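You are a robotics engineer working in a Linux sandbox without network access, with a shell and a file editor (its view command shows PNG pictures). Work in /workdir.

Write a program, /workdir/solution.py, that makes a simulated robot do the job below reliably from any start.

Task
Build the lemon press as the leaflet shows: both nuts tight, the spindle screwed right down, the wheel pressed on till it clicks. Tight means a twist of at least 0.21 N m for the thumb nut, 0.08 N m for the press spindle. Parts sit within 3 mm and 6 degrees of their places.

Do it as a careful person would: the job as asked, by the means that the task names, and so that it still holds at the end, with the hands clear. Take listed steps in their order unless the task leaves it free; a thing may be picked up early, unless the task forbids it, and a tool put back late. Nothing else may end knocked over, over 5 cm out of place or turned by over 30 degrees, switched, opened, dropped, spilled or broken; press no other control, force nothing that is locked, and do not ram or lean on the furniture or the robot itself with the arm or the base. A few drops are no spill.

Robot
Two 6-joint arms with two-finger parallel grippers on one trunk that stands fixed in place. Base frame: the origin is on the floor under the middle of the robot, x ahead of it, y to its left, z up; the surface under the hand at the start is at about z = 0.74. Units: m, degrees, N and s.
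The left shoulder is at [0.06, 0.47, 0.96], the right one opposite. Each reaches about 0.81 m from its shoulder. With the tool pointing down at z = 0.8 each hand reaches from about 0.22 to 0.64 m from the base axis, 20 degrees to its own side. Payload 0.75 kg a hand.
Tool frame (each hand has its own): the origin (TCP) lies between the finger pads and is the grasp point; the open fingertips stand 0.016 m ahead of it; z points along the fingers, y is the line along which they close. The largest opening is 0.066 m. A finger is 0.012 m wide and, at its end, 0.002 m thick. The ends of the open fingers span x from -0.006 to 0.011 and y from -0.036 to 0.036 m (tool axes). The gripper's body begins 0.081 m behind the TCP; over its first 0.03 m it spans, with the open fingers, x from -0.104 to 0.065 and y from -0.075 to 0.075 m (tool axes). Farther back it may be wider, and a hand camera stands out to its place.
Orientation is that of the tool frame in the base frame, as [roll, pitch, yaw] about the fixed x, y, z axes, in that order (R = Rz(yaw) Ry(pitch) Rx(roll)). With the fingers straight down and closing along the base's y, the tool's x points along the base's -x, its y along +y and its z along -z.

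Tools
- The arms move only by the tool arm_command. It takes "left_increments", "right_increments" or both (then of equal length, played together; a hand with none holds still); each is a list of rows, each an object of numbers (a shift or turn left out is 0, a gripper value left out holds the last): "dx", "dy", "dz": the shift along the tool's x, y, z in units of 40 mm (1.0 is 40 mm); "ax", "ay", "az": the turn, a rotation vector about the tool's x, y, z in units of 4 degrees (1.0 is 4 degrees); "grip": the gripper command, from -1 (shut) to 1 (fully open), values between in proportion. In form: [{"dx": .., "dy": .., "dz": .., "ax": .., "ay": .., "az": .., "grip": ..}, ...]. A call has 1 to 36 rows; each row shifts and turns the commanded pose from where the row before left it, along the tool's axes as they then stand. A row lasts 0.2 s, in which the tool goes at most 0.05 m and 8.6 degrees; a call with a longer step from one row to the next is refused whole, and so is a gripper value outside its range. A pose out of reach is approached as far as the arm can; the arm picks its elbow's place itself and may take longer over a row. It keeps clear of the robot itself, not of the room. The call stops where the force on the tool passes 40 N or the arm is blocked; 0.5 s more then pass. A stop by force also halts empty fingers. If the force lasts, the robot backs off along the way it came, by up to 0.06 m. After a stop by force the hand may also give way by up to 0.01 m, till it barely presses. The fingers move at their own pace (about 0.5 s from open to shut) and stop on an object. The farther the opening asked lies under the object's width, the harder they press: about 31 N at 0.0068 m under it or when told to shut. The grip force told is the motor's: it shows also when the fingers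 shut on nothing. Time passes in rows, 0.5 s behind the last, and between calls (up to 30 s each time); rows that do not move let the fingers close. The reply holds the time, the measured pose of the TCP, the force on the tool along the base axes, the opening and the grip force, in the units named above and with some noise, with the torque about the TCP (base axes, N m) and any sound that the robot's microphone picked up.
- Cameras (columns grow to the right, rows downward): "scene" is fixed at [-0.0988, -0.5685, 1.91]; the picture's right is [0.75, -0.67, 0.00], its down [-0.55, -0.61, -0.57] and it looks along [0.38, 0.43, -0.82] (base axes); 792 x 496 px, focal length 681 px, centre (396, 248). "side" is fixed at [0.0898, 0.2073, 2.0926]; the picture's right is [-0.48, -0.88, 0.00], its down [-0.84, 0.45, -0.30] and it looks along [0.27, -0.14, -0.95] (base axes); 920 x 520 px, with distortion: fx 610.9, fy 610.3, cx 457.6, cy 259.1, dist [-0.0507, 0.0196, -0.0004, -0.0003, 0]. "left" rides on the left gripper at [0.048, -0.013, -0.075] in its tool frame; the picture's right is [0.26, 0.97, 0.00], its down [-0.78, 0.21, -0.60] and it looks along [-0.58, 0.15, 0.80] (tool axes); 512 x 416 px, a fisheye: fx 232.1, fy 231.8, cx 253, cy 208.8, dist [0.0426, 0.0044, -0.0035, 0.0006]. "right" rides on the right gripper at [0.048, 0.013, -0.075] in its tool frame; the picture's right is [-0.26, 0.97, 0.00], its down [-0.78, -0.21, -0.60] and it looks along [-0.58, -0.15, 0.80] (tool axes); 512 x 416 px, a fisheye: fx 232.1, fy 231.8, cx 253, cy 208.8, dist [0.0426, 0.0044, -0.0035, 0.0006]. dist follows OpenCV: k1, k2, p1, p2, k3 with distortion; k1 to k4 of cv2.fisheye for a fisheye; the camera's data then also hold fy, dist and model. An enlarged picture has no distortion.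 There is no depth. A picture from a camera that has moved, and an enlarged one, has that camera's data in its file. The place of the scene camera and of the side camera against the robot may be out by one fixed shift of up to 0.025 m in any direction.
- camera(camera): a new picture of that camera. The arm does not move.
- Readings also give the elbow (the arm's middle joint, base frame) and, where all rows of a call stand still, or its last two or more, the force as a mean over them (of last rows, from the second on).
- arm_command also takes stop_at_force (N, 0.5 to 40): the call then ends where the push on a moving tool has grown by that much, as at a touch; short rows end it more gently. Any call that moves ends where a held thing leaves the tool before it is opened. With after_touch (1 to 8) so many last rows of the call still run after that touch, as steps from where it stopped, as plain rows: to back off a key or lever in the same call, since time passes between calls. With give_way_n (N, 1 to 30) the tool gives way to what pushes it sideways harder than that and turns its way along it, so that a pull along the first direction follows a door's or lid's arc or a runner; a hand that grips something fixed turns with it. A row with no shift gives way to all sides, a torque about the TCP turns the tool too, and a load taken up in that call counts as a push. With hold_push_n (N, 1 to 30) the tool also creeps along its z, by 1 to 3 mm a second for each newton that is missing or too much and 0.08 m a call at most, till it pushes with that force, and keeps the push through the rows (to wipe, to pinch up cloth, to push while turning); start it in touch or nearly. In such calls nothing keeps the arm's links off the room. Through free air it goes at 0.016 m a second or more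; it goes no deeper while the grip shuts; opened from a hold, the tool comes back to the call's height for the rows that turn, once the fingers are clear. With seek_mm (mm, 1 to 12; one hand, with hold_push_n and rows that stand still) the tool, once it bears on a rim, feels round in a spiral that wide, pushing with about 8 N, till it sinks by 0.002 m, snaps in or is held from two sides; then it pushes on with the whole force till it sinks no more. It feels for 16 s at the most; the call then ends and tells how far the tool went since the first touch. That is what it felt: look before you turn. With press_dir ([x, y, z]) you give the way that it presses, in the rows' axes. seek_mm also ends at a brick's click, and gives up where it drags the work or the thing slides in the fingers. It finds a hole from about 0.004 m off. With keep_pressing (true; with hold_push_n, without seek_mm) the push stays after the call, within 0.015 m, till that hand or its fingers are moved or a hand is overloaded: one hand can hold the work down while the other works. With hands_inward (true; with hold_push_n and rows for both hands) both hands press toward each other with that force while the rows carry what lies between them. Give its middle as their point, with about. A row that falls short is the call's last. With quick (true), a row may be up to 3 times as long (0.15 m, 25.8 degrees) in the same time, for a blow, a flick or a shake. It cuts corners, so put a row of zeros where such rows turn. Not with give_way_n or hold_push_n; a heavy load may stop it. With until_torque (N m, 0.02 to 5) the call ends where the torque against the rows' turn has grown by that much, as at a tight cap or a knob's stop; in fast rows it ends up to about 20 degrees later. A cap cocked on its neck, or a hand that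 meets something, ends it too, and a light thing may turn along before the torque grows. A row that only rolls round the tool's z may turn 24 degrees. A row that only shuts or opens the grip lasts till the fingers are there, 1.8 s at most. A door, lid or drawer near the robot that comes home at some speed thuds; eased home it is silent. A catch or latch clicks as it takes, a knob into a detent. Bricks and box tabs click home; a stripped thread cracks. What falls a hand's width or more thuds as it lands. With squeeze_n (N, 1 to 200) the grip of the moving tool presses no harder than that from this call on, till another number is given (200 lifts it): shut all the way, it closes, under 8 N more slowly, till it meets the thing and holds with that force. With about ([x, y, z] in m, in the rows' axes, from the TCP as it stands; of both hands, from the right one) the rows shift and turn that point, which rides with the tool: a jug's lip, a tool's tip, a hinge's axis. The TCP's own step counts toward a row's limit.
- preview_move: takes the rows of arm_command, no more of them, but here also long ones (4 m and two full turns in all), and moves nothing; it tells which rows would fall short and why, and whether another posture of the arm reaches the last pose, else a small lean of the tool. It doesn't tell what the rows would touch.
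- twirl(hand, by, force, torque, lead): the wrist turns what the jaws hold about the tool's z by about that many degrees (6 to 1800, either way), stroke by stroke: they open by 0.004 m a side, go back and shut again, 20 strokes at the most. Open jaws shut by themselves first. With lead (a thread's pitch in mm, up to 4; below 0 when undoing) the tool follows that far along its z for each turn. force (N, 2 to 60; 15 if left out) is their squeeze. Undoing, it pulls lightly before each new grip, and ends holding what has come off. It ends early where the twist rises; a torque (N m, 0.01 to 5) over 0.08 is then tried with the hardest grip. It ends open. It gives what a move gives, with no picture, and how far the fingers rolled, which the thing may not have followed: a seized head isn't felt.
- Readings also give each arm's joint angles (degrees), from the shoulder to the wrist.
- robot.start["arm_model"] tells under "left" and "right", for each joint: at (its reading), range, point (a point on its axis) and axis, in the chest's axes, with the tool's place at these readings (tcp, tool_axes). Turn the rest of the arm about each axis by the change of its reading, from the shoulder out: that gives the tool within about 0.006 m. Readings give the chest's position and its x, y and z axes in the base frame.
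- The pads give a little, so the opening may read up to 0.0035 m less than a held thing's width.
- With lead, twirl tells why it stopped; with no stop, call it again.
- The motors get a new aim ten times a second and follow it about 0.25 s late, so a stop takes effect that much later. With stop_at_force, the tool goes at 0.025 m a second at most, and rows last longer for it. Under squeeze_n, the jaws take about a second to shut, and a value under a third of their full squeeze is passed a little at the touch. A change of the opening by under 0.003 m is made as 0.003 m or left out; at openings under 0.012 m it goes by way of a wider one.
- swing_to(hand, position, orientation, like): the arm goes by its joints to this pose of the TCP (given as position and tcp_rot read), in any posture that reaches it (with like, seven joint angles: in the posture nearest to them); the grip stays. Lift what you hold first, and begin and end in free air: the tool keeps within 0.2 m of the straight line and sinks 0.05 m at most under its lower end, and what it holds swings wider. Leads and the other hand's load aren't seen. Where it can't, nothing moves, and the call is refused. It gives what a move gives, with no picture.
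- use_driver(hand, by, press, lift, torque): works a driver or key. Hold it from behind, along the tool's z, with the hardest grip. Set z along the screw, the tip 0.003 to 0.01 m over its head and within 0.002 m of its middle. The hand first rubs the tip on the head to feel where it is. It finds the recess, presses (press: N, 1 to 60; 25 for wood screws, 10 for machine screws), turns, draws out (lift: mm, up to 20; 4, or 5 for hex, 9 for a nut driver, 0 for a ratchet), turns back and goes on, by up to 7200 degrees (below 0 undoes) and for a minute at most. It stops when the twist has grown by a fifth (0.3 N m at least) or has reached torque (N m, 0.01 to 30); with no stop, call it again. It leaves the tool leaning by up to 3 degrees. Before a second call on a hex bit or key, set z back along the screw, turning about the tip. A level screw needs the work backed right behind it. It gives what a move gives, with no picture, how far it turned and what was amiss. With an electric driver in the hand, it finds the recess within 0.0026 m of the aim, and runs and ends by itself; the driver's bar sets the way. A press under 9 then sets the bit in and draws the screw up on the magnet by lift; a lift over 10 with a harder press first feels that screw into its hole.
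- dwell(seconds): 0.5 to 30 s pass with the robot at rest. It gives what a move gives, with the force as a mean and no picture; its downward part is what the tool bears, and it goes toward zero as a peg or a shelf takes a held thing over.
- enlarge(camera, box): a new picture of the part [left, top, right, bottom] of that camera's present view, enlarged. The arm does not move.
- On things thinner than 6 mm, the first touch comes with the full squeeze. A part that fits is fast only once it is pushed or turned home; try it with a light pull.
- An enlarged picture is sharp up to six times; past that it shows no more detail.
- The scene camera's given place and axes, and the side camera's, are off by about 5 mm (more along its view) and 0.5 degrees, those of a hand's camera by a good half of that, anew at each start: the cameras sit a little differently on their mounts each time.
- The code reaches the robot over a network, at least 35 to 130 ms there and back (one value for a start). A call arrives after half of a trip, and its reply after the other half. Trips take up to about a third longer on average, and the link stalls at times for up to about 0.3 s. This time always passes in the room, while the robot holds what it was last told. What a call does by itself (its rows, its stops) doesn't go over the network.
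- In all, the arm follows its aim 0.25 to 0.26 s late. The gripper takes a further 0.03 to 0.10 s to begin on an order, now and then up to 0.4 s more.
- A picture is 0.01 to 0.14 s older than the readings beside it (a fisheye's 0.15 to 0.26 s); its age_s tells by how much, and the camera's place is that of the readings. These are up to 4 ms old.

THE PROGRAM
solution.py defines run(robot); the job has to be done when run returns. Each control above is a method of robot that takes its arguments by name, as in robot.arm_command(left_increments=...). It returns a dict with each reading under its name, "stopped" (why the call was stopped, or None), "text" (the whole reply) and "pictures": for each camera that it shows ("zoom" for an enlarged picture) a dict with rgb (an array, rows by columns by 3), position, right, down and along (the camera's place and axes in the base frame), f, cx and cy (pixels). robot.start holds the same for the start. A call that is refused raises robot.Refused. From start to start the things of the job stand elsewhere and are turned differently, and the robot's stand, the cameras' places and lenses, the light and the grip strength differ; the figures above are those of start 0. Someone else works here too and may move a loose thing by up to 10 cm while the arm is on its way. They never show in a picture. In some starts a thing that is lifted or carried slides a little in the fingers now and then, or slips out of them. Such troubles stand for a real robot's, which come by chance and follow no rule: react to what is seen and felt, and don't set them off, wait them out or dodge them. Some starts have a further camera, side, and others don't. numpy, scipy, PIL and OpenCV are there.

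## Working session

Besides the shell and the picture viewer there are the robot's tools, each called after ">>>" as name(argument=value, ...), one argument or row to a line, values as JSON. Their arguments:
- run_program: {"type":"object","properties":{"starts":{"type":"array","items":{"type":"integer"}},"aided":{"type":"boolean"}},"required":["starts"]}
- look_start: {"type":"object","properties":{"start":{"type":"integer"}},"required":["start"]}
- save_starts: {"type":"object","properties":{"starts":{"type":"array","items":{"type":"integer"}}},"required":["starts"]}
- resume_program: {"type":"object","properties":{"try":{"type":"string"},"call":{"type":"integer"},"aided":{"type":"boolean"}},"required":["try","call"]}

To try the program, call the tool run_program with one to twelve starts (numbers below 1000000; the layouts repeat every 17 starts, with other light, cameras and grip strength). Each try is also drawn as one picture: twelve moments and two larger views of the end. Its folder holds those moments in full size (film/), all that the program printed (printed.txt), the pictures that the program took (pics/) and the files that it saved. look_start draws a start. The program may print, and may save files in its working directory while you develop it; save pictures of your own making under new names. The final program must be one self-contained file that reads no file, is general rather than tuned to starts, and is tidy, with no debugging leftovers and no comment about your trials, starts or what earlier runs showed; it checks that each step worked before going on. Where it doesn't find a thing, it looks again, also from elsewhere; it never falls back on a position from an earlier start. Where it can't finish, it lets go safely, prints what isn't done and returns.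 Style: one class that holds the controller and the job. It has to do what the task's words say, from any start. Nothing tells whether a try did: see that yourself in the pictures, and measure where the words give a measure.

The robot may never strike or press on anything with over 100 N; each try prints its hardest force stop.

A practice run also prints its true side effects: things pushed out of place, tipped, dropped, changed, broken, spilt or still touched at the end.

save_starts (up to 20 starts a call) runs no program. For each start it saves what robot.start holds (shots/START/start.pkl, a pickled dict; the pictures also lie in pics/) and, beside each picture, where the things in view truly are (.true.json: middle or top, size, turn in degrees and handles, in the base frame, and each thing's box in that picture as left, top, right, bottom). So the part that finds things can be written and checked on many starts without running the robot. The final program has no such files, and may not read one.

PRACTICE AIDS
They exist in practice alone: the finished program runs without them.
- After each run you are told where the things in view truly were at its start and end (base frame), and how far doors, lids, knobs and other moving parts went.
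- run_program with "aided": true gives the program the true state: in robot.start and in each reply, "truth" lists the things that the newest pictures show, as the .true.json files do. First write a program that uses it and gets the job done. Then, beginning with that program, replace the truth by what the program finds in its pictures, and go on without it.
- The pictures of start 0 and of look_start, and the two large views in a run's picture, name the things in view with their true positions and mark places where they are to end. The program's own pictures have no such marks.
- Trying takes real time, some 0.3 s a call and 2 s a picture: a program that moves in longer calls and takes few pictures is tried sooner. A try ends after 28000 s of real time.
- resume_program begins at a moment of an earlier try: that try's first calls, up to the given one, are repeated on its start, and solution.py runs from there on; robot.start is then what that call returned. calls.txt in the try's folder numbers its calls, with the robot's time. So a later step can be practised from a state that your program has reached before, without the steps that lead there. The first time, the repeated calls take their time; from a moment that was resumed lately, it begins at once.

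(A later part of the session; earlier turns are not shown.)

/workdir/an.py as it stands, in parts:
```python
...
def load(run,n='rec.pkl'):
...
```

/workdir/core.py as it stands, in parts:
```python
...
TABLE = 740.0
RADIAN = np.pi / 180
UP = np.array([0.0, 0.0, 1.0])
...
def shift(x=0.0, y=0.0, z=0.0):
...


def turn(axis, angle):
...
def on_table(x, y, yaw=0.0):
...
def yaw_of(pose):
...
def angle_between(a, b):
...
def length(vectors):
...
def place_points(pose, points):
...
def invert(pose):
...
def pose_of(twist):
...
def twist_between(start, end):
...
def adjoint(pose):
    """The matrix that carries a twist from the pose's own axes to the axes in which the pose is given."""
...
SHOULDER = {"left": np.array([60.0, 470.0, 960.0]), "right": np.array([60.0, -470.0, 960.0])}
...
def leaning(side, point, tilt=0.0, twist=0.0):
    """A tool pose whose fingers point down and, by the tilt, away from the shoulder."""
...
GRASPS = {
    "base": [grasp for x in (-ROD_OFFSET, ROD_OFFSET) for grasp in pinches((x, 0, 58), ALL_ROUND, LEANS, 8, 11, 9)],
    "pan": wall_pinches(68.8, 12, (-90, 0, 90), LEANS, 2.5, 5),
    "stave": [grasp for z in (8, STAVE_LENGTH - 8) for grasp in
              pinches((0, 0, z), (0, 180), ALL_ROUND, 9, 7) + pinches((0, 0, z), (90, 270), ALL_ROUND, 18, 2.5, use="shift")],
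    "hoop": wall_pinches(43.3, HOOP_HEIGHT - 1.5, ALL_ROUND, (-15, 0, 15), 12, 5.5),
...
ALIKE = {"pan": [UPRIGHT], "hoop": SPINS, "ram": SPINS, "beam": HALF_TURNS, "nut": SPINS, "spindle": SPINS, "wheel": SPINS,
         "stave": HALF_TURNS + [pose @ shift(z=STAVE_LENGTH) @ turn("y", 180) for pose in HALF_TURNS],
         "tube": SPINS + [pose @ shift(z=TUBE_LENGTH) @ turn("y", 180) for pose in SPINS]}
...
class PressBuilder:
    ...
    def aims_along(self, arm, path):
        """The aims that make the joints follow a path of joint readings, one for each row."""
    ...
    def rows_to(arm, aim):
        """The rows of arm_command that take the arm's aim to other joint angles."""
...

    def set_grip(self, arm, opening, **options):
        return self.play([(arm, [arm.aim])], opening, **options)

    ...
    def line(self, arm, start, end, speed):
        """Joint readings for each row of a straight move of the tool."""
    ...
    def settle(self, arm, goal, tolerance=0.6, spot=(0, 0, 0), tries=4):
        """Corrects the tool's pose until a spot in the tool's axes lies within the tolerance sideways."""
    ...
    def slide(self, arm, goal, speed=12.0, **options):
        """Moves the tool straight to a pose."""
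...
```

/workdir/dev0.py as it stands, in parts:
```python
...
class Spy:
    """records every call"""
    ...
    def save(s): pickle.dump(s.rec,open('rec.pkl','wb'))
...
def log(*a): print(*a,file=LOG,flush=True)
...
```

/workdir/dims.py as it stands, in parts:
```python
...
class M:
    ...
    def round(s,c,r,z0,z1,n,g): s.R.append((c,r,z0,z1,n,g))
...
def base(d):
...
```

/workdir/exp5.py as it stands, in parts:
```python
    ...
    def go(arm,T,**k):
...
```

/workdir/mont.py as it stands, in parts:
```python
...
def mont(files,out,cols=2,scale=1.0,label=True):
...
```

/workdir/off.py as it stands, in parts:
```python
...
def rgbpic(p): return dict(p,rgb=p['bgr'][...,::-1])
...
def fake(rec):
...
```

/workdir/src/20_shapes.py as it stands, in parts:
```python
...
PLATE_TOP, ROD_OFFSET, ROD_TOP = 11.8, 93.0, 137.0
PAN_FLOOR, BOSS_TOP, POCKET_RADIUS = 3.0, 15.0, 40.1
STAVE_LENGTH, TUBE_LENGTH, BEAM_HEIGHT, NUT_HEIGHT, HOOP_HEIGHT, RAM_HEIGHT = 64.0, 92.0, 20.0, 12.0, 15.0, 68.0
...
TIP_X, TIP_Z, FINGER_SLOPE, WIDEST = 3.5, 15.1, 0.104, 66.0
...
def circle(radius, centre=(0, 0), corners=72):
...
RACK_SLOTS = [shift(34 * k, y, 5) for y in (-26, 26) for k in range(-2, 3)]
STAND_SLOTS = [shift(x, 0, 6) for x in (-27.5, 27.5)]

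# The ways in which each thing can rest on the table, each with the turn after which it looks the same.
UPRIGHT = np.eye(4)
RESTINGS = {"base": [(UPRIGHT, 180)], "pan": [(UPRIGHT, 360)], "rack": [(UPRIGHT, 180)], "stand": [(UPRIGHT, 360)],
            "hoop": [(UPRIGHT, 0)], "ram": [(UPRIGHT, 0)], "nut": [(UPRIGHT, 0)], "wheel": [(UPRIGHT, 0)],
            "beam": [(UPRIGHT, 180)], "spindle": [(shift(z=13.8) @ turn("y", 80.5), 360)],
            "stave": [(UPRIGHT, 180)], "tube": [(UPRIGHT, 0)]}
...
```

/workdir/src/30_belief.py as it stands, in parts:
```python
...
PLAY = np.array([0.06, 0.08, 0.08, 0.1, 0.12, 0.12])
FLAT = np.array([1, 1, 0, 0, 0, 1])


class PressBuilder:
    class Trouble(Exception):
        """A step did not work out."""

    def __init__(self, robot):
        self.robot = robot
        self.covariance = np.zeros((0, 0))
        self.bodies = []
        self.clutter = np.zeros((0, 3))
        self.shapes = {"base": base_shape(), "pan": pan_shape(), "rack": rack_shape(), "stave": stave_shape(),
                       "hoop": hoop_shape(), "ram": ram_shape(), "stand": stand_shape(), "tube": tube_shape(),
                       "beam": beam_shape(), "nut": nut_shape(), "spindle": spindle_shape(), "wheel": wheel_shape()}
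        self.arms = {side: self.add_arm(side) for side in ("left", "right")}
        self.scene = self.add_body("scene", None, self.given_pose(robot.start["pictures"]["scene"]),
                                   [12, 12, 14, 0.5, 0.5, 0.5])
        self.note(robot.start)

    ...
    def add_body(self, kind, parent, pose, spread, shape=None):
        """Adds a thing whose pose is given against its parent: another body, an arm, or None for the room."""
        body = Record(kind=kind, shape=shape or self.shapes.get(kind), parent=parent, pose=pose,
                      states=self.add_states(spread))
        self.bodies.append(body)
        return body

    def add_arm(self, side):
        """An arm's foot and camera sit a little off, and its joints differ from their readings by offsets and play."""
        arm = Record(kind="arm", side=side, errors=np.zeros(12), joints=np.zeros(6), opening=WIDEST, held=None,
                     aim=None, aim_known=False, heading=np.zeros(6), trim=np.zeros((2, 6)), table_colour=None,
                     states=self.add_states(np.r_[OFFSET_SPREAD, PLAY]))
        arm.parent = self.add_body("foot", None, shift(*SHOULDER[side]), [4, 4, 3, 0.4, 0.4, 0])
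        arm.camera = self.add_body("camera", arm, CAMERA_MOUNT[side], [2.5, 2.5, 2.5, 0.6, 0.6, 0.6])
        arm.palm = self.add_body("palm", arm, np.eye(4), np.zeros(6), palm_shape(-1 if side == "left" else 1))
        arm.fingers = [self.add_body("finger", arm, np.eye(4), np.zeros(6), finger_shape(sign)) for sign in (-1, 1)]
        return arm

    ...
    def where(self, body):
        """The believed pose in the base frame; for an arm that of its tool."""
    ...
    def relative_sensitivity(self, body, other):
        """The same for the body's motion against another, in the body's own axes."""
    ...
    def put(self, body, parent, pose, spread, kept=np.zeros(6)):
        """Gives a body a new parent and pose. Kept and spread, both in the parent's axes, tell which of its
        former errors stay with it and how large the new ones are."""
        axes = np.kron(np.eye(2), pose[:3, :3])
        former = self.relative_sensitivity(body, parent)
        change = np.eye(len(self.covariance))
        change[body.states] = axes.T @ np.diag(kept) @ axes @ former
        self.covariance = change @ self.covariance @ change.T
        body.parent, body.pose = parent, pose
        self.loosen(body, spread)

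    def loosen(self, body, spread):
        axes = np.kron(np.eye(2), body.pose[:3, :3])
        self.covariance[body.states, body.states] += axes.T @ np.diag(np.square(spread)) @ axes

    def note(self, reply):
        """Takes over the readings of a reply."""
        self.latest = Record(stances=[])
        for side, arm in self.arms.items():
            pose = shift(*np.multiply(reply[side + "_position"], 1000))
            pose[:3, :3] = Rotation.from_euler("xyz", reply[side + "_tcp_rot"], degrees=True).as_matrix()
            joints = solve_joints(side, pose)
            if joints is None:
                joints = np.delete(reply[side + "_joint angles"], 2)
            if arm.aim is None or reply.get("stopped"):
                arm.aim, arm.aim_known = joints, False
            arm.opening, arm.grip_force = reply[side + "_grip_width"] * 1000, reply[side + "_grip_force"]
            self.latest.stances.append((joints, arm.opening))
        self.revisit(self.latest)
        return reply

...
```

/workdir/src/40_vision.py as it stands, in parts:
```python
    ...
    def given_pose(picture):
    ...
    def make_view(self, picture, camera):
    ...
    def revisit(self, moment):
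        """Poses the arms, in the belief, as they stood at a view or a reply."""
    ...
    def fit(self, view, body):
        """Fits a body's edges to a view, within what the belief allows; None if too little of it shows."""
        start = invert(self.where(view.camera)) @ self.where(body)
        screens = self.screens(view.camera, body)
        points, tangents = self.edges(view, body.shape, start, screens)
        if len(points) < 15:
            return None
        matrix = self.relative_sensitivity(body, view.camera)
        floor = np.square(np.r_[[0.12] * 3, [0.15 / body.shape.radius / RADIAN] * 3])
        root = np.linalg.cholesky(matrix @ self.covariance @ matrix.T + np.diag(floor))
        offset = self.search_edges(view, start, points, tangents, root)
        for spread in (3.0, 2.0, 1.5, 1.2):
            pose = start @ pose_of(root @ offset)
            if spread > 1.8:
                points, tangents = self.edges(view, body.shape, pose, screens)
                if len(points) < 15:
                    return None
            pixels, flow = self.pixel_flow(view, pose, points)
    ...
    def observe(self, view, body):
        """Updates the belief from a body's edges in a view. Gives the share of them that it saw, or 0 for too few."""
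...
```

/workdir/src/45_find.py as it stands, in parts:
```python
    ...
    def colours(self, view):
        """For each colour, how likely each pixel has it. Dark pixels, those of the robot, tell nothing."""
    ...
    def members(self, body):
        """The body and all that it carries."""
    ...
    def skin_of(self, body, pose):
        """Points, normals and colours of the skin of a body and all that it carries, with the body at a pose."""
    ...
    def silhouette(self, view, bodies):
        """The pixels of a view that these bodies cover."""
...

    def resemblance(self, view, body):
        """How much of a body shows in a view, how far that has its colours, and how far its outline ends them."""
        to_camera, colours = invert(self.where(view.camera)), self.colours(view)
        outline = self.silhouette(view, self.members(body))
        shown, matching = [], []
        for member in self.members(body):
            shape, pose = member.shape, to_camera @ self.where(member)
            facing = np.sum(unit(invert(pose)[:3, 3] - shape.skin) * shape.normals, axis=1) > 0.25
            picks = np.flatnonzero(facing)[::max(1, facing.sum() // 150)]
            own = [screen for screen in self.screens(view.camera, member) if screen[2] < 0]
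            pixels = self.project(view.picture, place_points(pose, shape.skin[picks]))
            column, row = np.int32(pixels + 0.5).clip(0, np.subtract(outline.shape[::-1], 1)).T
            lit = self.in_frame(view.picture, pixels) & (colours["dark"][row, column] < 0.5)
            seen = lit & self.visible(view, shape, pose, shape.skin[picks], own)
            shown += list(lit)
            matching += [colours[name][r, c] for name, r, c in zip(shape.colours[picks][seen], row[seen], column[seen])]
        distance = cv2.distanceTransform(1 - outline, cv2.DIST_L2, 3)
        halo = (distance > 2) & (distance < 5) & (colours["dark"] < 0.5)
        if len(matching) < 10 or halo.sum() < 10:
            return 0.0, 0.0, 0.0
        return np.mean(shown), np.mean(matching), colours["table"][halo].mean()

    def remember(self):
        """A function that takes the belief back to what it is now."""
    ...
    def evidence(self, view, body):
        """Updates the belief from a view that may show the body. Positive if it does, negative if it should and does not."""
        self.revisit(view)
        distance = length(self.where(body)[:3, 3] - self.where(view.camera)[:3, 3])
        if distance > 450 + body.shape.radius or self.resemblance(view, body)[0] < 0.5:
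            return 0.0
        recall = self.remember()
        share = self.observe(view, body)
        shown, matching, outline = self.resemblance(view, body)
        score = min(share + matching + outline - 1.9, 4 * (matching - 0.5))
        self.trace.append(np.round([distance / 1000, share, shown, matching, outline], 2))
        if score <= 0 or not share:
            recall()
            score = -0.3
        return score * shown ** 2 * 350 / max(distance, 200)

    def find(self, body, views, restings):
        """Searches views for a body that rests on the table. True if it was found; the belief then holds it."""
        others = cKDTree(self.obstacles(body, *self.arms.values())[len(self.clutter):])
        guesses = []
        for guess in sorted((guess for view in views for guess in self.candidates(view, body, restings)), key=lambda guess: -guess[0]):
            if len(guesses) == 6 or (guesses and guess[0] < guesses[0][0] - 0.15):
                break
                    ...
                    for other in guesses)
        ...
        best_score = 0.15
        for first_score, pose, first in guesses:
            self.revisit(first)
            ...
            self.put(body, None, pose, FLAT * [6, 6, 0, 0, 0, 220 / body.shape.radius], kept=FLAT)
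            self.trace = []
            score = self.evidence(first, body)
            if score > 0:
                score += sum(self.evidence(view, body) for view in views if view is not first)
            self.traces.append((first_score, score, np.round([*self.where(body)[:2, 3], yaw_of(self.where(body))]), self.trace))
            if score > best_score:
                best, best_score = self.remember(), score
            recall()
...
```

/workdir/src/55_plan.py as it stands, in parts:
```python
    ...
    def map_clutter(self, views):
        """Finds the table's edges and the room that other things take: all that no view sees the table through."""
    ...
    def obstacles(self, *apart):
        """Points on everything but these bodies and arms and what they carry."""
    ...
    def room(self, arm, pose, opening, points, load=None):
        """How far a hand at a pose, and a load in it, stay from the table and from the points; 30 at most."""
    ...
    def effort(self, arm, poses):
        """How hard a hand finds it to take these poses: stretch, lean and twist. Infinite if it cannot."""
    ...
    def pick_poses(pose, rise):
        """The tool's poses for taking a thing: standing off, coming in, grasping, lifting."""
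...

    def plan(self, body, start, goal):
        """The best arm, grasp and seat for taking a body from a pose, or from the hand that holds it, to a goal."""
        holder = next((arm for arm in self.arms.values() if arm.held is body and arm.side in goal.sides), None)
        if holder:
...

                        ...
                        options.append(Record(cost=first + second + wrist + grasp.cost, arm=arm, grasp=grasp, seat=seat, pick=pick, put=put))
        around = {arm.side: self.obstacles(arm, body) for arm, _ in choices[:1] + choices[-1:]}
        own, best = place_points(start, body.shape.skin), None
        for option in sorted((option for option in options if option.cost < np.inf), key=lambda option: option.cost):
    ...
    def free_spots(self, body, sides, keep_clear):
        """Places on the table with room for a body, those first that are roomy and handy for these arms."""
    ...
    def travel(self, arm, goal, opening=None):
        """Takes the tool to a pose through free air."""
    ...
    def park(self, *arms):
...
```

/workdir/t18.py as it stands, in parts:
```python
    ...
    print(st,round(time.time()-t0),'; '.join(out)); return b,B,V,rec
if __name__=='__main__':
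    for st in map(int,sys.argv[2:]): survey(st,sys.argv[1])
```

```bash
cd /workdir && cat > src/60_handling.py <<'EOF'
    # ----------------------------------------------------------------------------------------------- handling

    def look(self, arm):
        return self.make_view(self.robot.camera(camera=arm.side)["pictures"][arm.side], arm.camera)

    def confirm(self, view, body, *spreads):
        """Looks for a body where it should be, allowing it ever more play. True if it shows there in its colours."""
        recall = self.remember()
        for spread in spreads or [np.zeros(6)]:
            self.loosen(body, spread)
            if self.observe(view, body) > 0.55 and self.resemblance(view, [body])[1] > 0.45:
                return True
            recall()
        return False

    def root_of(self, body):
        return body if body.parent is None or body.parent.kind == "arm" else self.root_of(body.parent)

    def sight(self, view, body):
        """True if a resting body, or what it stands in, shows about where it should be."""
        root = self.root_of(body)
        if root.parent is not None:
            return self.confirm(view, body, SLIP, 4 * SLIP)
        nudge = FLAT * [1, 1, 0, 0, 0, 40 / root.shape.radius]
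        found = self.confirm(view, root, 0.4 * nudge, 4 * nudge)
        return found if root is body else self.confirm(view, body)

    def watch_load(self, arm, marks=()):
        """Looks how the load sits in the fingers and where the marks are that it is to meet."""
        view = self.look(arm)
        if arm.opening < arm.grasp.width - 7 or not self.confirm(view, arm.held, SLIP, 3 * SLIP, 7 * SLIP):
            raise self.Trouble(f"the {arm.held.kind} is not in the fingers as it should be")
        if marks and not any([self.sight(view, marks[0])] + [self.confirm(view, mark) for mark in marks[1:]]):
            self.lost = self.root_of(marks[0])
            raise self.Trouble(f"the {marks[0].kind} is not where it was")

    def close_in(self, arm, body, grasp):
        """Brings the open fingers round a body by sight and shuts them."""
        planned = self.where(body) @ grasp.pose
        self.travel(arm, planned @ shift(z=-STAND_OFF), grasp.opening)
        for distance in (STAND_OFF / 2, 0):
            if not self.sight(self.look(arm), body):
                self.lost = body
                raise self.Trouble(f"the {body.kind} is not where it was")
            goal = self.where(body) @ grasp.pose
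            if np.abs(twist_between(planned, goal)).max() > 9:
                raise self.Trouble(f"the {body.kind} has been moved")
            if not distance:
                self.settle(arm, goal @ shift(z=-STAND_OFF / 2), 1.5)
            self.slide(arm, goal @ shift(z=-distance - 1), 7, rest=1)
        self.settle(arm, goal, 0.6 if grasp.use == "twirl" else 0.9)
        self.set_grip(arm, 0)
        if abs(arm.opening + 1.5 - grasp.width) > 4:
            self.let_go(arm, grasp.opening)
            raise self.Trouble(f"the fingers missed the {body.kind}")

    def pick(self, arm, body, grasp):
        """Takes a body from where it rests, or from the other hand."""
        giver = self.other(arm)
        if giver.held is not body:
            self.park(giver)
        self.close_in(arm, body, grasp)
        along = twist_between(self.where(arm), self.where(body) @ grasp.pose) * [1, 0, 1, 0, 1, 0]
        self.put(body, arm, pose_of(along) @ invert(grasp.pose), [0.5, 0.25, 0.5, 1.5, 0.7, 0.7], kept=[1, 0, 1, 0, 1, 0])
        arm.held, arm.grasp = body, grasp
        if giver.held is body:
            self.let_go(giver, giver.grasp.opening + 10)
            self.park(giver)
        else:
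            self.slide(arm, shift(z=body.rise) @ self.where(arm), 6, rest=1)
        self.watch_load(arm)

    def let_go(self, arm, opening):
        arm.held = None
        self.set_grip(arm, opening)
        self.slide(arm, self.where(arm) @ shift(z=-STAND_OFF), 9, rest=1)

    def other(self, arm):
        return self.arms["right" if arm.side == "left" else "left"]

    def lower(self, arm, pose, speed=4.0):
        """Goes down to a pose, pressing a little if need be, and tells how far above it the tool stays."""
        self.slide(arm, pose, speed)
        if self.where(arm)[2, 3] > pose[2, 3] + 2:
            self.play([(arm, [arm.aim + self.line(arm, pose, pose, 1)[0] - arm.joints])])
        return self.where(arm)[2, 3] - pose[2, 3]

    def above(self, arm, goal, seat, height):
        """The tool's pose that holds its load at a height over its seat."""
        return self.where(goal.parent) @ shift(z=height) @ seat @ invert(arm.held.pose)

    def line_up(self, arm, goal, seat, aside=(0, 0)):
        """Brings the load's foot by sight to just over where it enters."""
        for _ in range(3):
            self.slide(arm, self.above(arm, goal, seat, goal.entry + 7), 6, rest=1)
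            before = self.above(arm, goal, seat, 0)
            self.watch_load(arm, goal.marks)
            if np.abs(twist_between(before, self.above(arm, goal, seat, 0))).max() < 2.5:
                break
        foot = place_points(arm.held.pose @ invert(seat), (seat @ shift(*arm.held.shape.middle))[:3, 3] * [1, 1, 0]
                            + UP * place_points(seat, arm.held.shape.corners)[:, 2].min())
        self.settle(arm, shift(*aside) @ self.above(arm, goal, seat, goal.entry + 3), 0.5, foot)

    def put_in(self, arm, goal, seat):
        """Lowers the load into its seat, trying a little aside where it bears on a rim, and lets go."""
        body = arm.held
        for aside in PECKS:
            self.line_up(arm, goal, seat, aside)
            depth = max(goal.entry - 7, goal.drop)
            short = self.lower(arm, shift(*aside) @ self.above(arm, goal, seat, depth))
            if short < 3 or goal.entry - goal.drop < 4:
                break
        else:
            raise self.Trouble(f"the {body.kind} does not go in")
        if self.lower(arm, self.above(arm, goal, seat, goal.drop - 1.5), 9) > 4.5:
            self.slide(arm, self.above(arm, goal, seat, goal.entry + HOVER), 9)
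            raise self.Trouble(f"the {body.kind} sticks on its way in")
        self.release(arm, goal, seat)
        self.check_seat(arm, body, goal, seat)

    def release(self, arm, goal, seat):
        self.put(arm.held, goal.parent, seat, goal.play, kept=FLAT * (goal.parent is None))
        self.let_go(arm, arm.grasp.width + 2 * RELEASE)

    def check_seat(self, arm, body, goal, seat):
        """Raises Trouble unless the body shows in its seat."""
        view = self.look(arm)
        if goal.parent is None:
            if not self.sight(view, body):
                self.lost = body
                raise self.Trouble(f"the {body.kind} is not where it was put")
            return
        for mark in goal.marks:
            self.confirm(view, mark)
        recall = self.remember()
        if not self.confirm(view, body, [0.7, 0.7, 2, 1.5, 1.5, 1], [3, 3, 6, 5, 5, 5]):
            self.lost = body
            raise self.Trouble(f"the {body.kind} is not where it was put")
        miss = twist_between(seat @ shift(*body.shape.middle), body.pose @ shift(*body.shape.middle))
        if length(miss[:3]) > 2.6 or length(miss[3:]) > 5:
            raise self.Trouble(f"the {body.kind} is not seated")
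        recall()
        self.confirm(view, body)

    @staticmethod
    def goal_for(body, parent, seat, **details):
        """Where a body is to go. Entry is the height over the seat at which it meets its counterpart, drop the
        height at which it is let go, play how loosely it sits; the marks are looked at on the way in."""
        return Record(**{**dict(parent=parent, seat=seat, alike=ALIKE[body.kind], entry=0.0, drop=0.0, marks=[],
                                play=FLAT * [0.4, 0.4, 0, 0, 0, 0.5], sides=("left", "right"), uses=("carry", "twirl"),
                                finish=None), **details})

    def set_aside(self, body, goal, keep_clear=()):
        """Moves a body to a free spot on the table from where one grasp takes it to its goal."""
        holder = [arm for arm in self.arms.values() if arm.held is body]
        held, restings = [arm.held for arm in holder], RESTINGS[body.kind]
        for spot in self.free_spots(body, goal.sides, keep_clear):
            for resting, period in restings:
                for yaw in range(0, period or 1, 30):
                    pose = on_table(*spot, yaw) @ shift(*-place_points(resting, body.shape.middle)[:2]) @ resting
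                    stop = self.goal_for(body, None, pose, uses=("carry", "twirl", "shift"),
                                         sides=[arm.side for arm in holder] or ("left", "right"))
                    if self.plan(body, self.where(body), stop) and (goal.seat is None or self.plan(body, pose, goal, fresh=True)):
                        return self.carry(body, stop)
        raise self.Trouble(f"no hand can take the {body.kind} where it belongs")

    def fetch(self, body, goal):
        """Takes a body and holds it over its goal; gives the arm and the seat."""
        plan = self.plan(body, self.where(body), goal)
        if plan is None:
            self.set_aside(body, goal)
            plan = self.plan(body, self.where(body), goal)
        if plan and plan.arm.held is not body:
            self.pick(plan.arm, body, plan.grasp)
            plan = self.plan(body, self.where(body), goal)
        if plan is None:
            raise self.Trouble(f"the {body.kind} cannot be taken to its place from where it is")
        self.travel(plan.arm, self.above(plan.arm, goal, plan.seat, goal.entry + HOVER))
        self.watch_load(plan.arm, goal.marks)
        return plan.arm, plan.seat

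    def carry(self, body, goal):
        arm, seat = self.fetch(body, goal)
        (goal.finish or self.put_in)(arm, goal, seat)

    def persist(self, action, *arguments):
        """Tries an action until it works, and between tries sorts out what has gone wrong."""
        for tries_left in range(5, -1, -1):
            try:
                return action(*arguments)
            except self.Trouble:
                if not tries_left:
                    raise
            self.recover()

    def recover(self):
        """Frees a hand that has lost its load, and searches for what is missing."""
        for arm in self.arms.values():
            if arm.held and not self.confirm(self.look(arm), arm.held, SLIP, 3 * SLIP, 7 * SLIP) and arm.opening < arm.grasp.width - 2.5:
                self.lost, arm.held = arm.held, None
                self.put(self.lost, None, self.where(self.lost), np.zeros(6))
        if self.lost:
            self.search(self.lost)
            self.lost = None

EOF
cat > src/70_job.py <<'EOF'
    # ---------------------------------------------------------------------------------------------- searching

    def view_from(self, arm, pose):
        """A view of the table from a pose; the fingers in it tell where the camera sits on the hand."""
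        self.park(self.other(arm))
        self.travel(arm, pose, None if arm.held else WIDEST)
        return self.look(arm)

    def scan(self, stations):
        return [self.view_from(arm, shift(x, y * np.sign(SHOULDER[side][1]), z) @ turn("y", 180 - tilt))
                for side, arm in self.arms.items() for x, y, z, tilt in stations]

    def survey(self):
        """Finds the parts and what else stands on the table, and calibrates the arms on them."""
        views, missing = [], [body for body in self.bodies if body.kind in RESTINGS and body.parent is None]
        for stations in STATIONS:
            views += self.scan(stations)
            for view in views[::2]:
                self.revisit(view)
                for finger in view.camera.parent.fingers:
                    self.observe(view, finger)
            missing = [body for body in missing if not self.find(body, views, RESTINGS[body.kind][:1])]
            if not missing:
                return self.map_clutter(views)
        raise self.Trouble("not found: " + ", ".join(body.kind for body in missing))

    def search(self, body):
        """Looks for a body round where it last was, then all over the table."""
        body = body if body.kind in ("stave", "tube") or body.parent is None else self.root_of(body)
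        spot = self.where(body)[:3, 3] * [1, 1, 0] + TABLE * UP
        self.put(body, None, AWAY, np.zeros(6))
        arm, views = min(self.arms.values(), key=lambda arm: length(spot - SHOULDER[arm.side])), []
        for twist in (0, 70, -70):
            poses = [leaning(arm.side, spot, tilt, twist) @ shift(z=-210) for tilt in (0, 12, 24, 36, 48)]
            poses = [pose for pose in poses if self.effort(arm, [pose]) < np.inf
                     and self.room(arm, pose, WIDEST, self.obstacles(arm), arm.held) > 20]
            views += [self.view_from(arm, pose) for pose in poses[:1]]
            if len(views) > 1 and self.find(body, views, RESTINGS[body.kind]):
                return
        for stations in STATIONS:
            if self.find(body, self.scan(stations), RESTINGS[body.kind]):
                return
        raise self.Trouble(f"the {body.kind} cannot be found")

    # ------------------------------------------------------------------------------------------------ the base

    def base_path(self, target, bend):
        """Poses of the base on its way to a target; the bend tells how late it moves sideways."""
        start = self.where(self.base)
        step = np.r_[target[:2, 3] - start[:2, 3], yaw_of(invert(start) @ target)]
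        return [on_table(*np.r_[start[:2, 3], yaw_of(start)] + step * [share, share ** bend, share ** bend])
                for share in np.linspace(0, 1, 25)]

    def awkwardness(self, pose):
        """How badly a base at this pose suits the arms: the left works upright all over the pan, the right at its rod."""
        left, right = (length((pose[:3, 3] - SHOULDER[side])[:2]) for side in ("left", "right"))
        rod = length((place_points(pose, np.array([ROD_OFFSET, 0, 0])) - SHOULDER["right"])[:2])
        overhang = self.front - place_points(pose, self.base.shape.corners)[:, 0].min()
        if left > 564 or rod > 570 or overhang > 30:
            return np.inf
        return 2 * max(0, left - 540) + 0.5 * right + 2 * max(0, overhang + 5) + 0.5 * abs(yaw_of(pose) + 90)

    def plan_base(self):
        """The way to the handiest place that the base can be drawn to without meeting anything but the nuts."""
        others = cKDTree(self.obstacles(self.base, *self.nuts, *self.arms.values())[:, :2])
        outline = self.base.shape.points[self.base.shape.points[:, 2] < 2]
        least = min(9, others.query(place_points(self.where(self.base), outline)[:, :2])[0].min() - 1)
        targets = [on_table(*pose) for pose in itertools.product(range(320, 460, 6), range(-40, 140, 6), range(-120, -59, 6))]
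        best, best_cost = None, np.inf
        for cost, target in sorted(((self.awkwardness(target), target) for target in targets), key=lambda pair: pair[0]):
            if cost >= best_cost:
                break
            spare = others.query(place_points(target, outline)[:, :2])[0].min()
            cost += 2 * max(0, 25 - spare)
            if spare > 9 and cost < best_cost:
                for path in (self.base_path(target, bend) for bend in (1, 2.5, 0.5)):
                    if others.query(np.vstack([place_points(pose, outline)[:, :2] for pose in path]))[0].min() > least:
                        best, best_cost = path, cost
                        break
        if best is None:
            raise self.Trouble("there is no room for the base within reach")
        return best

    def rod_grasp(self, arm, path):
        """The grasp of the rod on an arm's side that serves all along the base's way."""
        points = self.obstacles(*self.arms.values(), self.base)
        own = self.skin_of(self.base, path[0])[0]
        grasps = [grasp for grasp in GRASPS["base"] if (grasp.pose[0, 3] > 0) == (arm.side == "right")]
        efforts = [self.effort(arm, self.pick_poses(path[0] @ grasp.pose, 0) + self.pick_poses(path[-1] @ grasp.pose, 0))
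                   + abs((path[0] @ grasp.pose)[0, 0]) for grasp in grasps]
        for k in np.argsort(efforts)[:np.isfinite(efforts).sum()]:
            pose, opening = path[0] @ grasps[k].pose, grasps[k].opening
            if (self.room(arm, pose, opening, own) > 4 and min(self.room(arm, at, opening, points) for at in self.pick_poses(pose, 0)) > 6
                    and self.room(arm, pose, opening, self.obstacles(arm, self.base)) > 25):
                return grasps[k]
        raise self.Trouble("the base's rods are out of reach")

    def draw_base_near(self):
        """Clears the nuts out of the way and draws the base by both rods to where the hands can work upright."""
        path = self.plan_base()
        swept = [place_points(pose, self.base.shape.skin[::20])[:, :2] for pose in path[::3]]
        for nut, side in zip(self.nuts, self.arms):
            if min(length(points - self.where(nut)[:2, 3]).min() for points in swept) < 40:
                self.set_aside(nut, self.goal_for(nut, None, None, sides=[side]), swept)
        arms = list(self.arms.values())
        self.park(*arms)
        try:
            for arm in arms:
                arm.grasp = self.rod_grasp(arm, path)
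                self.close_in(arm, self.base, arm.grasp)
            grips = [invert(self.where(self.base)) @ self.where(arm) for arm in arms]
            path = [pose @ invert(path[0]) @ self.where(self.base) for pose in path]
            self.play([(arm, self.aims_along(arm, [self.line(arm, pose @ grip, pose @ grip, 1)[0] for pose in path]))
                       for arm, grip in zip(arms, grips)])
            self.play([(arm, np.linspace(arm.aim, arm.aim + self.line(arm, path[-1] @ grip, path[-1] @ grip, 1)[0] - arm.joints, 4))
                       for arm, grip in zip(arms, grips)])
        finally:
            holding = [arm for arm in arms if 2 < arm.opening < 12]
            if len(holding) == 2:
                left, right = (place_points(self.where(arm), np.array([3, 0, 4.1])) for arm in arms)
                self.put(self.base, None, on_table(*(left + right)[:2] / 2, np.arctan2(*(right - left)[1::-1]) / RADIAN),
                         FLAT * [2, 2, 0, 0, 0, 1])
            for arm in holding:
                self.play([(arm, [arm.joints + self.leads(arm, arm.joints).mean(axis=0)])])
                self.let_go(arm, arm.grasp.opening)
        for arm in arms:
            if not self.sight(self.look(arm), self.base):
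                self.lost = self.base
                raise self.Trouble("the base is not where it was drawn to")
        if self.awkwardness(self.where(self.base)) == np.inf:
            raise self.Trouble("the base is not within reach")

    # ------------------------------------------------------------------------------------------------- the job

    def fit_pan(self):
        self.persist(self.carry, self.pan, self.goal_for(self.pan, self.base, shift(z=PLATE_TOP), entry=8, marks=[self.base]))

    def fit_staves(self):
        for stave, angle in zip(self.staves, range(90, 450, 36)):
            seat = turn("z", angle) @ shift(POCKET_RADIUS, 0, PAN_FLOOR) @ turn("z", 90)
            self.persist(self.carry, stave, self.goal_for(stave, self.pan, seat, entry=BOSS_TOP - PAN_FLOOR, marks=[self.base, self.pan],
                                                          play=[0.4, 0.4, 0.1, 0.5, 0.5, 1.5]))

    def fit_hoop(self):
        seat = shift(z=PAN_FLOOR + STAVE_LENGTH + 3 - HOOP_HEIGHT)
        self.persist(self.carry, self.hoop, self.goal_for(self.hoop, self.pan, seat, entry=12, drop=5, marks=[self.base, self.pan],
                                                          play=[0.7, 0.7, 0.2, 0.2, 0.2, 0]))

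    def fit_ram(self):
        self.persist(self.carry, self.ram, self.goal_for(self.ram, self.pan, shift(z=BOSS_TOP), entry=54, marks=[self.base, self.pan, self.hoop],
                                                         play=[0.8, 0.8, 0.2, 0.1, 0.1, 0]))

    def fit_tubes(self):
        for tube, x in zip(self.tubes, (-ROD_OFFSET, ROD_OFFSET)):
            self.persist(self.carry, tube, self.goal_for(tube, self.base, shift(x, 0, PLATE_TOP), entry=ROD_TOP - PLATE_TOP,
                                                         marks=[self.base, self.pan]))

    def fit_beam(self):
        height = PLATE_TOP + TUBE_LENGTH
        self.persist(self.carry, self.beam, self.goal_for(self.beam, self.base, shift(z=height), entry=ROD_TOP - height,
                                                          marks=[self.base, self.pan, *self.tubes], play=[0.3, 0.3, 0.2, 0.2, 0.1, 0.2]))

EOF
python3 - <<'EOF'
p='/workdir/src/30_belief.py'; s=open(p).read()
s=s.replace('''FLAT = np.array([1, 1, 0, 0, 0, 1])
''','''FLAT = np.array([1, 1, 0, 0, 0, 1])
SLIP = np.array([0.5, 0.1, 0.5, 0.6, 0.8, 0.4])
AWAY = shift(z=-5000)
STAND_OFF, HOVER, RELEASE = 40.0, 22.0, 5.0
PECKS = [(0, 0), (0, 0), (1.2, 0), (-0.6, 1), (-0.6, -1), (-2, 0), (1, 1.7), (1, -1.7)]
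# Rounds of places (x, y, z, tilt) from which each hand looks at its half of the table.
STATIONS = [[(325, 380, 980, 0), (440, 400, 960, 28), (430, 170, 960, 28), (325, 90, 980, 0)],
            [(400, 500, 950, 10), (470, 300, 950, 38), (380, 250, 950, 8), (290, 200, 950, -6), (400, 60, 960, 15)]]
''')
s=s.replace('''        self.scene = self.add_body("scene", None, self.given_pose(robot.start["pictures"]["scene"]),
                                   [12, 12, 14, 0.5, 0.5, 0.5])
''','''        (self.base, self.rack, self.pan, self.stand, self.beam, self.wheel, self.hoop, self.ram, *self.nuts, self.spindle) = (
            self.add_body(kind, None, AWAY, np.zeros(6)) for kind in "base rack pan stand beam wheel hoop ram nut nut spindle".split())
        self.staves = [self.add_body("stave", self.rack, slot, [0.6, 0.6, 0.2, 0.3, 0.3, 2]) for slot in RACK_SLOTS]
        self.tubes = [self.add_body("tube", self.stand, slot, [0.6, 0.6, 0.4, 0.3, 0.3, 0]) for slot in STAND_SLOTS]
        self.lost = None
''')
s=s.replace("parent=parent, pose=pose,\n","parent=parent, pose=pose, rise=20.0,\n")
s=s.replace("held=None,\n","held=None,\n                     grasp=None, parked=False,\n")
a=s.index('    def loosen('); b=s.index('    def note(')
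s=s[:a]+'''    def loosen(self, body, spread):
        """Adds doubt about a body's pose, in its parent's axes; a load turns about the fingertips."""
        pivot = shift(3, 0, 8) if body.parent is not None and body.parent.kind == "arm" else shift(*body.pose[:3, 3])
        axes = adjoint(invert(body.pose) @ pivot)
        axes[5] *= body.kind not in ROUND
        self.covariance[body.states, body.states] += axes @ np.diag(np.square(spread)) @ axes.T

'''+s[b:]
s=s.replace("        change[body.states] = axes.T @ np.diag(kept) @ axes @ former\n","        change[body.states] = axes.T @ np.diag(kept) @ axes @ former\n")
open(p,'w').write(s)
p='/workdir/src/20_shapes.py'; s=open(p).read()
s=s.replace('RESTINGS = {"base": [(UPRIGHT, 180)]','RESTINGS = {"base": [(turn("z", -180), 180)]')
s=s.replace("# The ways in which each thing can rest",'ROUND = ("hoop", "ram", "tube", "nut", "spindle", "wheel")\n\n# The ways in which each thing can rest')
open(p,'w').write(s)
p='/workdir/src/40_vision.py'; s=open(p).read()
s=s.replace("        matrix = self.relative_sensitivity(body, view.camera)\n","        matrix = self.relative_sensitivity(body, view.camera)\n        matrix[5] *= body.kind not in ROUND\n")
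open(p,'w').write(s)
p='/workdir/src/45_find.py'; s=open(p).read()
s=s.replace("def resemblance(self, view, body):","def resemblance(self, view, bodies):").replace("self.silhouette(view, self.members(body))","self.silhouette(view, bodies)").replace("        for member in self.members(body):\n            shape, pose = member.shape","        for member in bodies:\n            shape, pose = member.shape")
s=s.replace("self.resemblance(view, body)","self.resemblance(view, self.members(body))")
s=s.replace("        self.trace.append(np.round([distance / 1000, share, shown, matching, outline], 2))\n","").replace("            self.trace = []\n","")
s=s.replace("            self.traces.append((first_score, score, np.round([*self.where(body)[:2, 3], yaw_of(self.where(body))]), self.trace))\n","").replace("for first_score, pose, first in guesses","for _, pose, first in guesses")
open(p,'w').write(s)
p='/workdir/src/55_plan.py'; s=open(p).read()
s=s.replace("def plan(self, body, start, goal):","def plan(self, body, start, goal, fresh=False):").replace("if arm.held is body and arm.side in goal.sides), None)","if arm.held is body and arm.side in goal.sides and not fresh), None)")
s=s.replace("        around = {arm.side: self.obstacles(arm, body) for arm, _ in choices[:1] + choices[-1:]}\n","        around = {side: self.obstacles(body, arm, *[self.other(arm)] * (fresh or self.other(arm).held is not body))\n                  for side, arm in self.arms.items()}\n")
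open(p,'w').write(s)
EOF
cat > dev1.py <<'EOF'
import functools,io
def P(T): return np.round(np.r_[T[:3,3],Rotation.from_matrix(T[:3,:3]).as_euler('ZYX',True)],1)
def brief(x):
    if isinstance(x,Record):
        if hasattr(x,'side'): return x.side[0].upper()
        if hasattr(x,'kind'): return x.kind
        if hasattr(x,'cost') and hasattr(x,'arm'): return f'<{x.arm.side} cost {x.cost:.2f} tilt {angle_between(x.pick[:3,2],-UP):.0f}/{angle_between(x.put[:3,2],-UP):.0f} {x.grasp.use}>'
        return '.'
    if isinstance(x,np.ndarray): return str(P(x)) if x.shape==(4,4) else str(x.round(1)) if x.size<7 else '#'
    if isinstance(x,(float,np.floating)): return f'{x:.2f}'
    if isinstance(x,(list,tuple)): return '('+','.join(map(brief,x))+')' if len(x)<5 else '#'
    return str(x)[:40]
DEPTH=[0]
def traced(name,extra=None,head=False):
    f=getattr(PressBuilder,name)
    def g(s,*a,**k):
        if head: log(' '*DEPTH[0]+f'[{len(s.robot.rec)-1} t{s.robot.t:.0f}]>',name,*map(brief,a))
        DEPTH[0]+=head; t0=time.process_time(); pre=extra(s,a,None) if extra else None
        try: r=f(s,*a,**k)
        except PressBuilder.Trouble as e:
            if not getattr(e,'told',0): log(' '*DEPTH[0]+'TROUBLE',name,e); e.told=1
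            raise
        finally: DEPTH[0]-=head
        dt=time.process_time()-t0
        if not head: log(' '*DEPTH[0]+f'[{len(s.robot.rec)-1}]',name,*[brief(x) for x in a if isinstance(x,Record) and hasattr(x,'kind')],'->',brief(r) if not isinstance(r,dict) else '',extra(s,a,pre) if extra else '',f'cpu{dt:.1f}' if dt>.6 else '')
        return r
    setattr(PressBuilder,name,g)
def x_conf(s,a,pre):
    if pre is None: s.obs=[]; return invert(s.where(a[0].camera))@s.where(a[1])@shift(*a[1].shape.middle)
    T=invert(s.where(a[0].camera))@s.where(a[1])@shift(*a[1].shape.middle); return f'{twist_between(pre,T).round(1)} {s.obs}'
def x_move(s,a,pre): return 1 if pre is None else f'miss {(s.where(a[0])-a[1])[:3,3].round(1)} calls {len(s.robot.rec)-s.n0}' if 1 else 0
def x_move(s,a,pre):
    if pre is None: return len(s.robot.rec)
    return f'miss {(s.where(a[0])-a[1])[:3,3].round(1)} n{len(s.robot.rec)-pre}'
_obs,_res=PressBuilder.observe,PressBuilder.resemblance
def obs(s,v,b): r=_obs(s,v,b); s.__dict__.setdefault('obs',[]).append(round(float(r),2)); return r
def res(s,v,b): r=_res(s,v,b); s.__dict__.setdefault('obs',[]).append([round(float(x),2) for x in r]); return r
PressBuilder.observe,PressBuilder.resemblance=obs,res
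for n in 'pick put_in set_aside search recover survey draw_base_near check_seat line_up close_in'.split()+[n for n in 'screw_on screw_in press_on offer hand_over'.split() if hasattr(PressBuilder,n)]: traced(n,head=True)
traced('confirm',x_conf); traced('settle',x_move); traced('lower',x_move); traced('travel',x_move); traced('plan'); traced('find',lambda s,a,p: 1 if p is None else P(s.where(a[0])))
traced('set_grip',lambda s,a,p: 1 if p is None else f'open {a[0].opening:.1f} f {a[0].grip_force}'); traced('plan_base',lambda s,a,p:1)
_look=PressBuilder.look
def look(s,arm):
    v=_look(s,arm); s.robot.rec[-1]['belief']=[(b.kind,s.where(b)) for b in s.bodies]; return v
PressBuilder.look=look
def state(b):
    r=b.robot; b.robot=None; d=pickle.dumps({k:v for k,v in b.__dict__.items()}); b.robot=r; return d
def run(robot):
    spy=Spy(robot); b=PressBuilder(spy); t0=time.time(); steps=STEPS
    if RESUME:
        b.__dict__.update(pickle.load(open(RESUME,'rb'))); b.robot=spy; b.note(robot.start)
    try:
        for name in steps:
            spy.tag=name if isinstance(name,str) else 'x'; log('=====',name,len(spy.rec)-1,'t',spy.t,'real',round(time.time()-t0),'cpu',round(time.process_time()))
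            if name=='draw_base_near': b.persist(b.draw_base_near)
            elif isinstance(name,str): getattr(b,name)()
            else: name(b)
            open(f'after_{spy.tag}_{len(spy.rec)-1}.pkl','wb').write(state(b))
        print('DONE')
    except Exception as e: log(traceback.format_exc()); print('EXC',spy.tag,repr(e))
    spy.save(); print('real',round(time.time()-t0),'robot',spy.t)
EOF
cat > cfg.py <<'EOF'
RESUME=None
STEPS='survey fit_pan draw_base_near fit_staves fit_hoop fit_ram fit_tubes fit_beam'.split()
EOF
cat > mock.py <<'EOF'
# kinematic mock: vision bypassed, layouts from a pickled belief
from off import *
import sys,traceback
class Mock(PressBuilder):
    def play(s,moves,opening=None,**o):
        n=0
        for arm,aims in moves:
            aims=list(aims); n=max(n,sum(len(s.rows_to(arm,a)) for a in aims)); arm.joints=aims[-1]
            if opening is not None: arm.opening=opening if opening>0 else s.width-1
        s.t+=.2*n+.6; s.latest=Record(stances=[(a.joints,a.opening) for a in s.arms.values()]); s.revisit(s.latest)
    def leads(s,arm,j): return np.zeros((2,6))
    def renew_aim(s,arm): pass
    def look(s,arm): s.looks+=1
    def confirm(s,*a): return True
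    def close_in(s,arm,body,grasp): s.width=grasp.width; super().close_in(arm,body,grasp)
    def pick(s,arm,body,grasp):
        s.note_.append(f'{body.kind}{arm.side[0].upper()}{angle_between((s.where(body)@grasp.pose)[:3,2],-UP):.0f}'); super().pick(arm,body,grasp)
    def line_up(s,arm,goal,seat,*a):
        super().line_up(arm,goal,seat,*a); s.note_[-1]+=f'>{angle_between(s.where(arm)[:3,2],-UP):.0f}'+('t' if goal.parent is None else '')
    def persist(s,action,*a): return action(*a)
def mock(path,steps):
    b=Mock.__new__(Mock); b.__dict__.update(pickle.load(open(path,'rb'))); b.t=0; b.looks=0; b.note_=[]
    for a in b.arms.values(): a.aim=a.joints
    t0=time.time()
    try:
        for n in steps:
            getattr(b,n)()
            if n=='draw_base_near': T=b.where(b.base); b.note_.append(f'BASE({T[0,3]:.0f},{T[1,3]:.0f},{yaw_of(T):.0f};front {b.front:.0f})')
    except PressBuilder.Trouble as e: b.note_.append('TROUBLE '+str(e)); b.tb=traceback.format_exc()
    return b,f"t{b.t:.0f} looks{b.looks} cpu{time.time()-t0:.0f} "+' '.join(b.note_).replace('staveL0>0 ','s')
if __name__=='__main__':
    exec(open('cfg.py').read())
    for p in sys.argv[1:]: print(p.split('/')[-1],mock(p,STEPS[1:])[1],flush=True)
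EOF
cat > t21.py <<'EOF'
from off import *
import sys,os
os.makedirs('lay',exist_ok=True); ims=[]
for st in map(int,sys.argv[1:]):
    rec=an.load(f'010_start{st}'); b=fake(rec); D=[d for d in rec[1:] if d['tag']=='survey' and d['pictures']]; V=[]
    for d in D:
        b.note(d['read']); h=d['args']['camera']; V.append(b.make_view(rgbpic(d['pictures'][h]),b.arms[h].camera))
    b.scan=lambda s,it=iter([V,[]]):next(it); t0=time.time()
    try: b.survey()
    except PressBuilder.Trouble as e: print(st,e); b.map_clutter(V)
    del b.scan; b.robot=None; pickle.dump(b.__dict__,open(f'lay/{st}.pkl','wb')); print(st,round(time.time()-t0),b.front,b.left_edge,len(b.clutter))
EOF
cat > top.py <<'EOF'
from off import *
import sys
def top(b,t=''):
    im=np.full((320,720,3),235,np.uint8); px=lambda p:(int((680-p[1])/2),int((820-p[0])/2))
    for p in b.clutter[np.argsort(b.clutter[:,2])]: h=int(min(255,(p[2]-TABLE)*1.5)); cv2.circle(im,px(p),2,(255-h,100,h),-1)
    for o in b.bodies:
        if o.shape and o.kind not in('palm','finger'):
            for c,_ in o.shape.solids: cv2.polylines(im,[cv2.convexHull(np.int32([px(p) for p in place_points(b.where(o),c)]))],1,(0,90,0))
    cv2.line(im,px((b.front,680)),px((b.front,-760)),(0,0,0)); cv2.line(im,px((180,b.left_edge)),px((820,b.left_edge)),(0,0,0)); cv2.putText(im,t,(3,20),0,.6,(0,0,0),2); return im
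if __name__=='__main__':
    ims=[]
    for p in sys.argv[1:]:
        b=PressBuilder.__new__(PressBuilder); b.__dict__.update(pickle.load(open(p,'rb'))); ims.append(top(b,p[-24:]))
    mont(ims,'v/a.png',3 if len(ims)>4 else 2,.9)
EOF
export OMP_NUM_THREADS=1 OPENBLAS_NUM_THREADS=1; (python3 t21.py 0 1 2 3 4 > v/o1.txt 2>&1 & sleep 2; python3 t21.py 5 6 7 8 > v/o2.txt 2>&1; wait); cat v/o1.txt v/o2.txt; python3 top.py lay/*.pkl
```

```text
0 37 284.0 440.0 7239
1 not found: spindle
1 41 252.0 544.0 13154
2 not found: ram
2 42 244.0 488.0 11757
3 37 236.0 488.0 13818
4 38 292.0 536.0 9664
5 36 252.0 496.0 10685
6 38 292.0 400.0 6261
7 37 292.0 440.0 6855
8 37 236.0 592.0 15940
```

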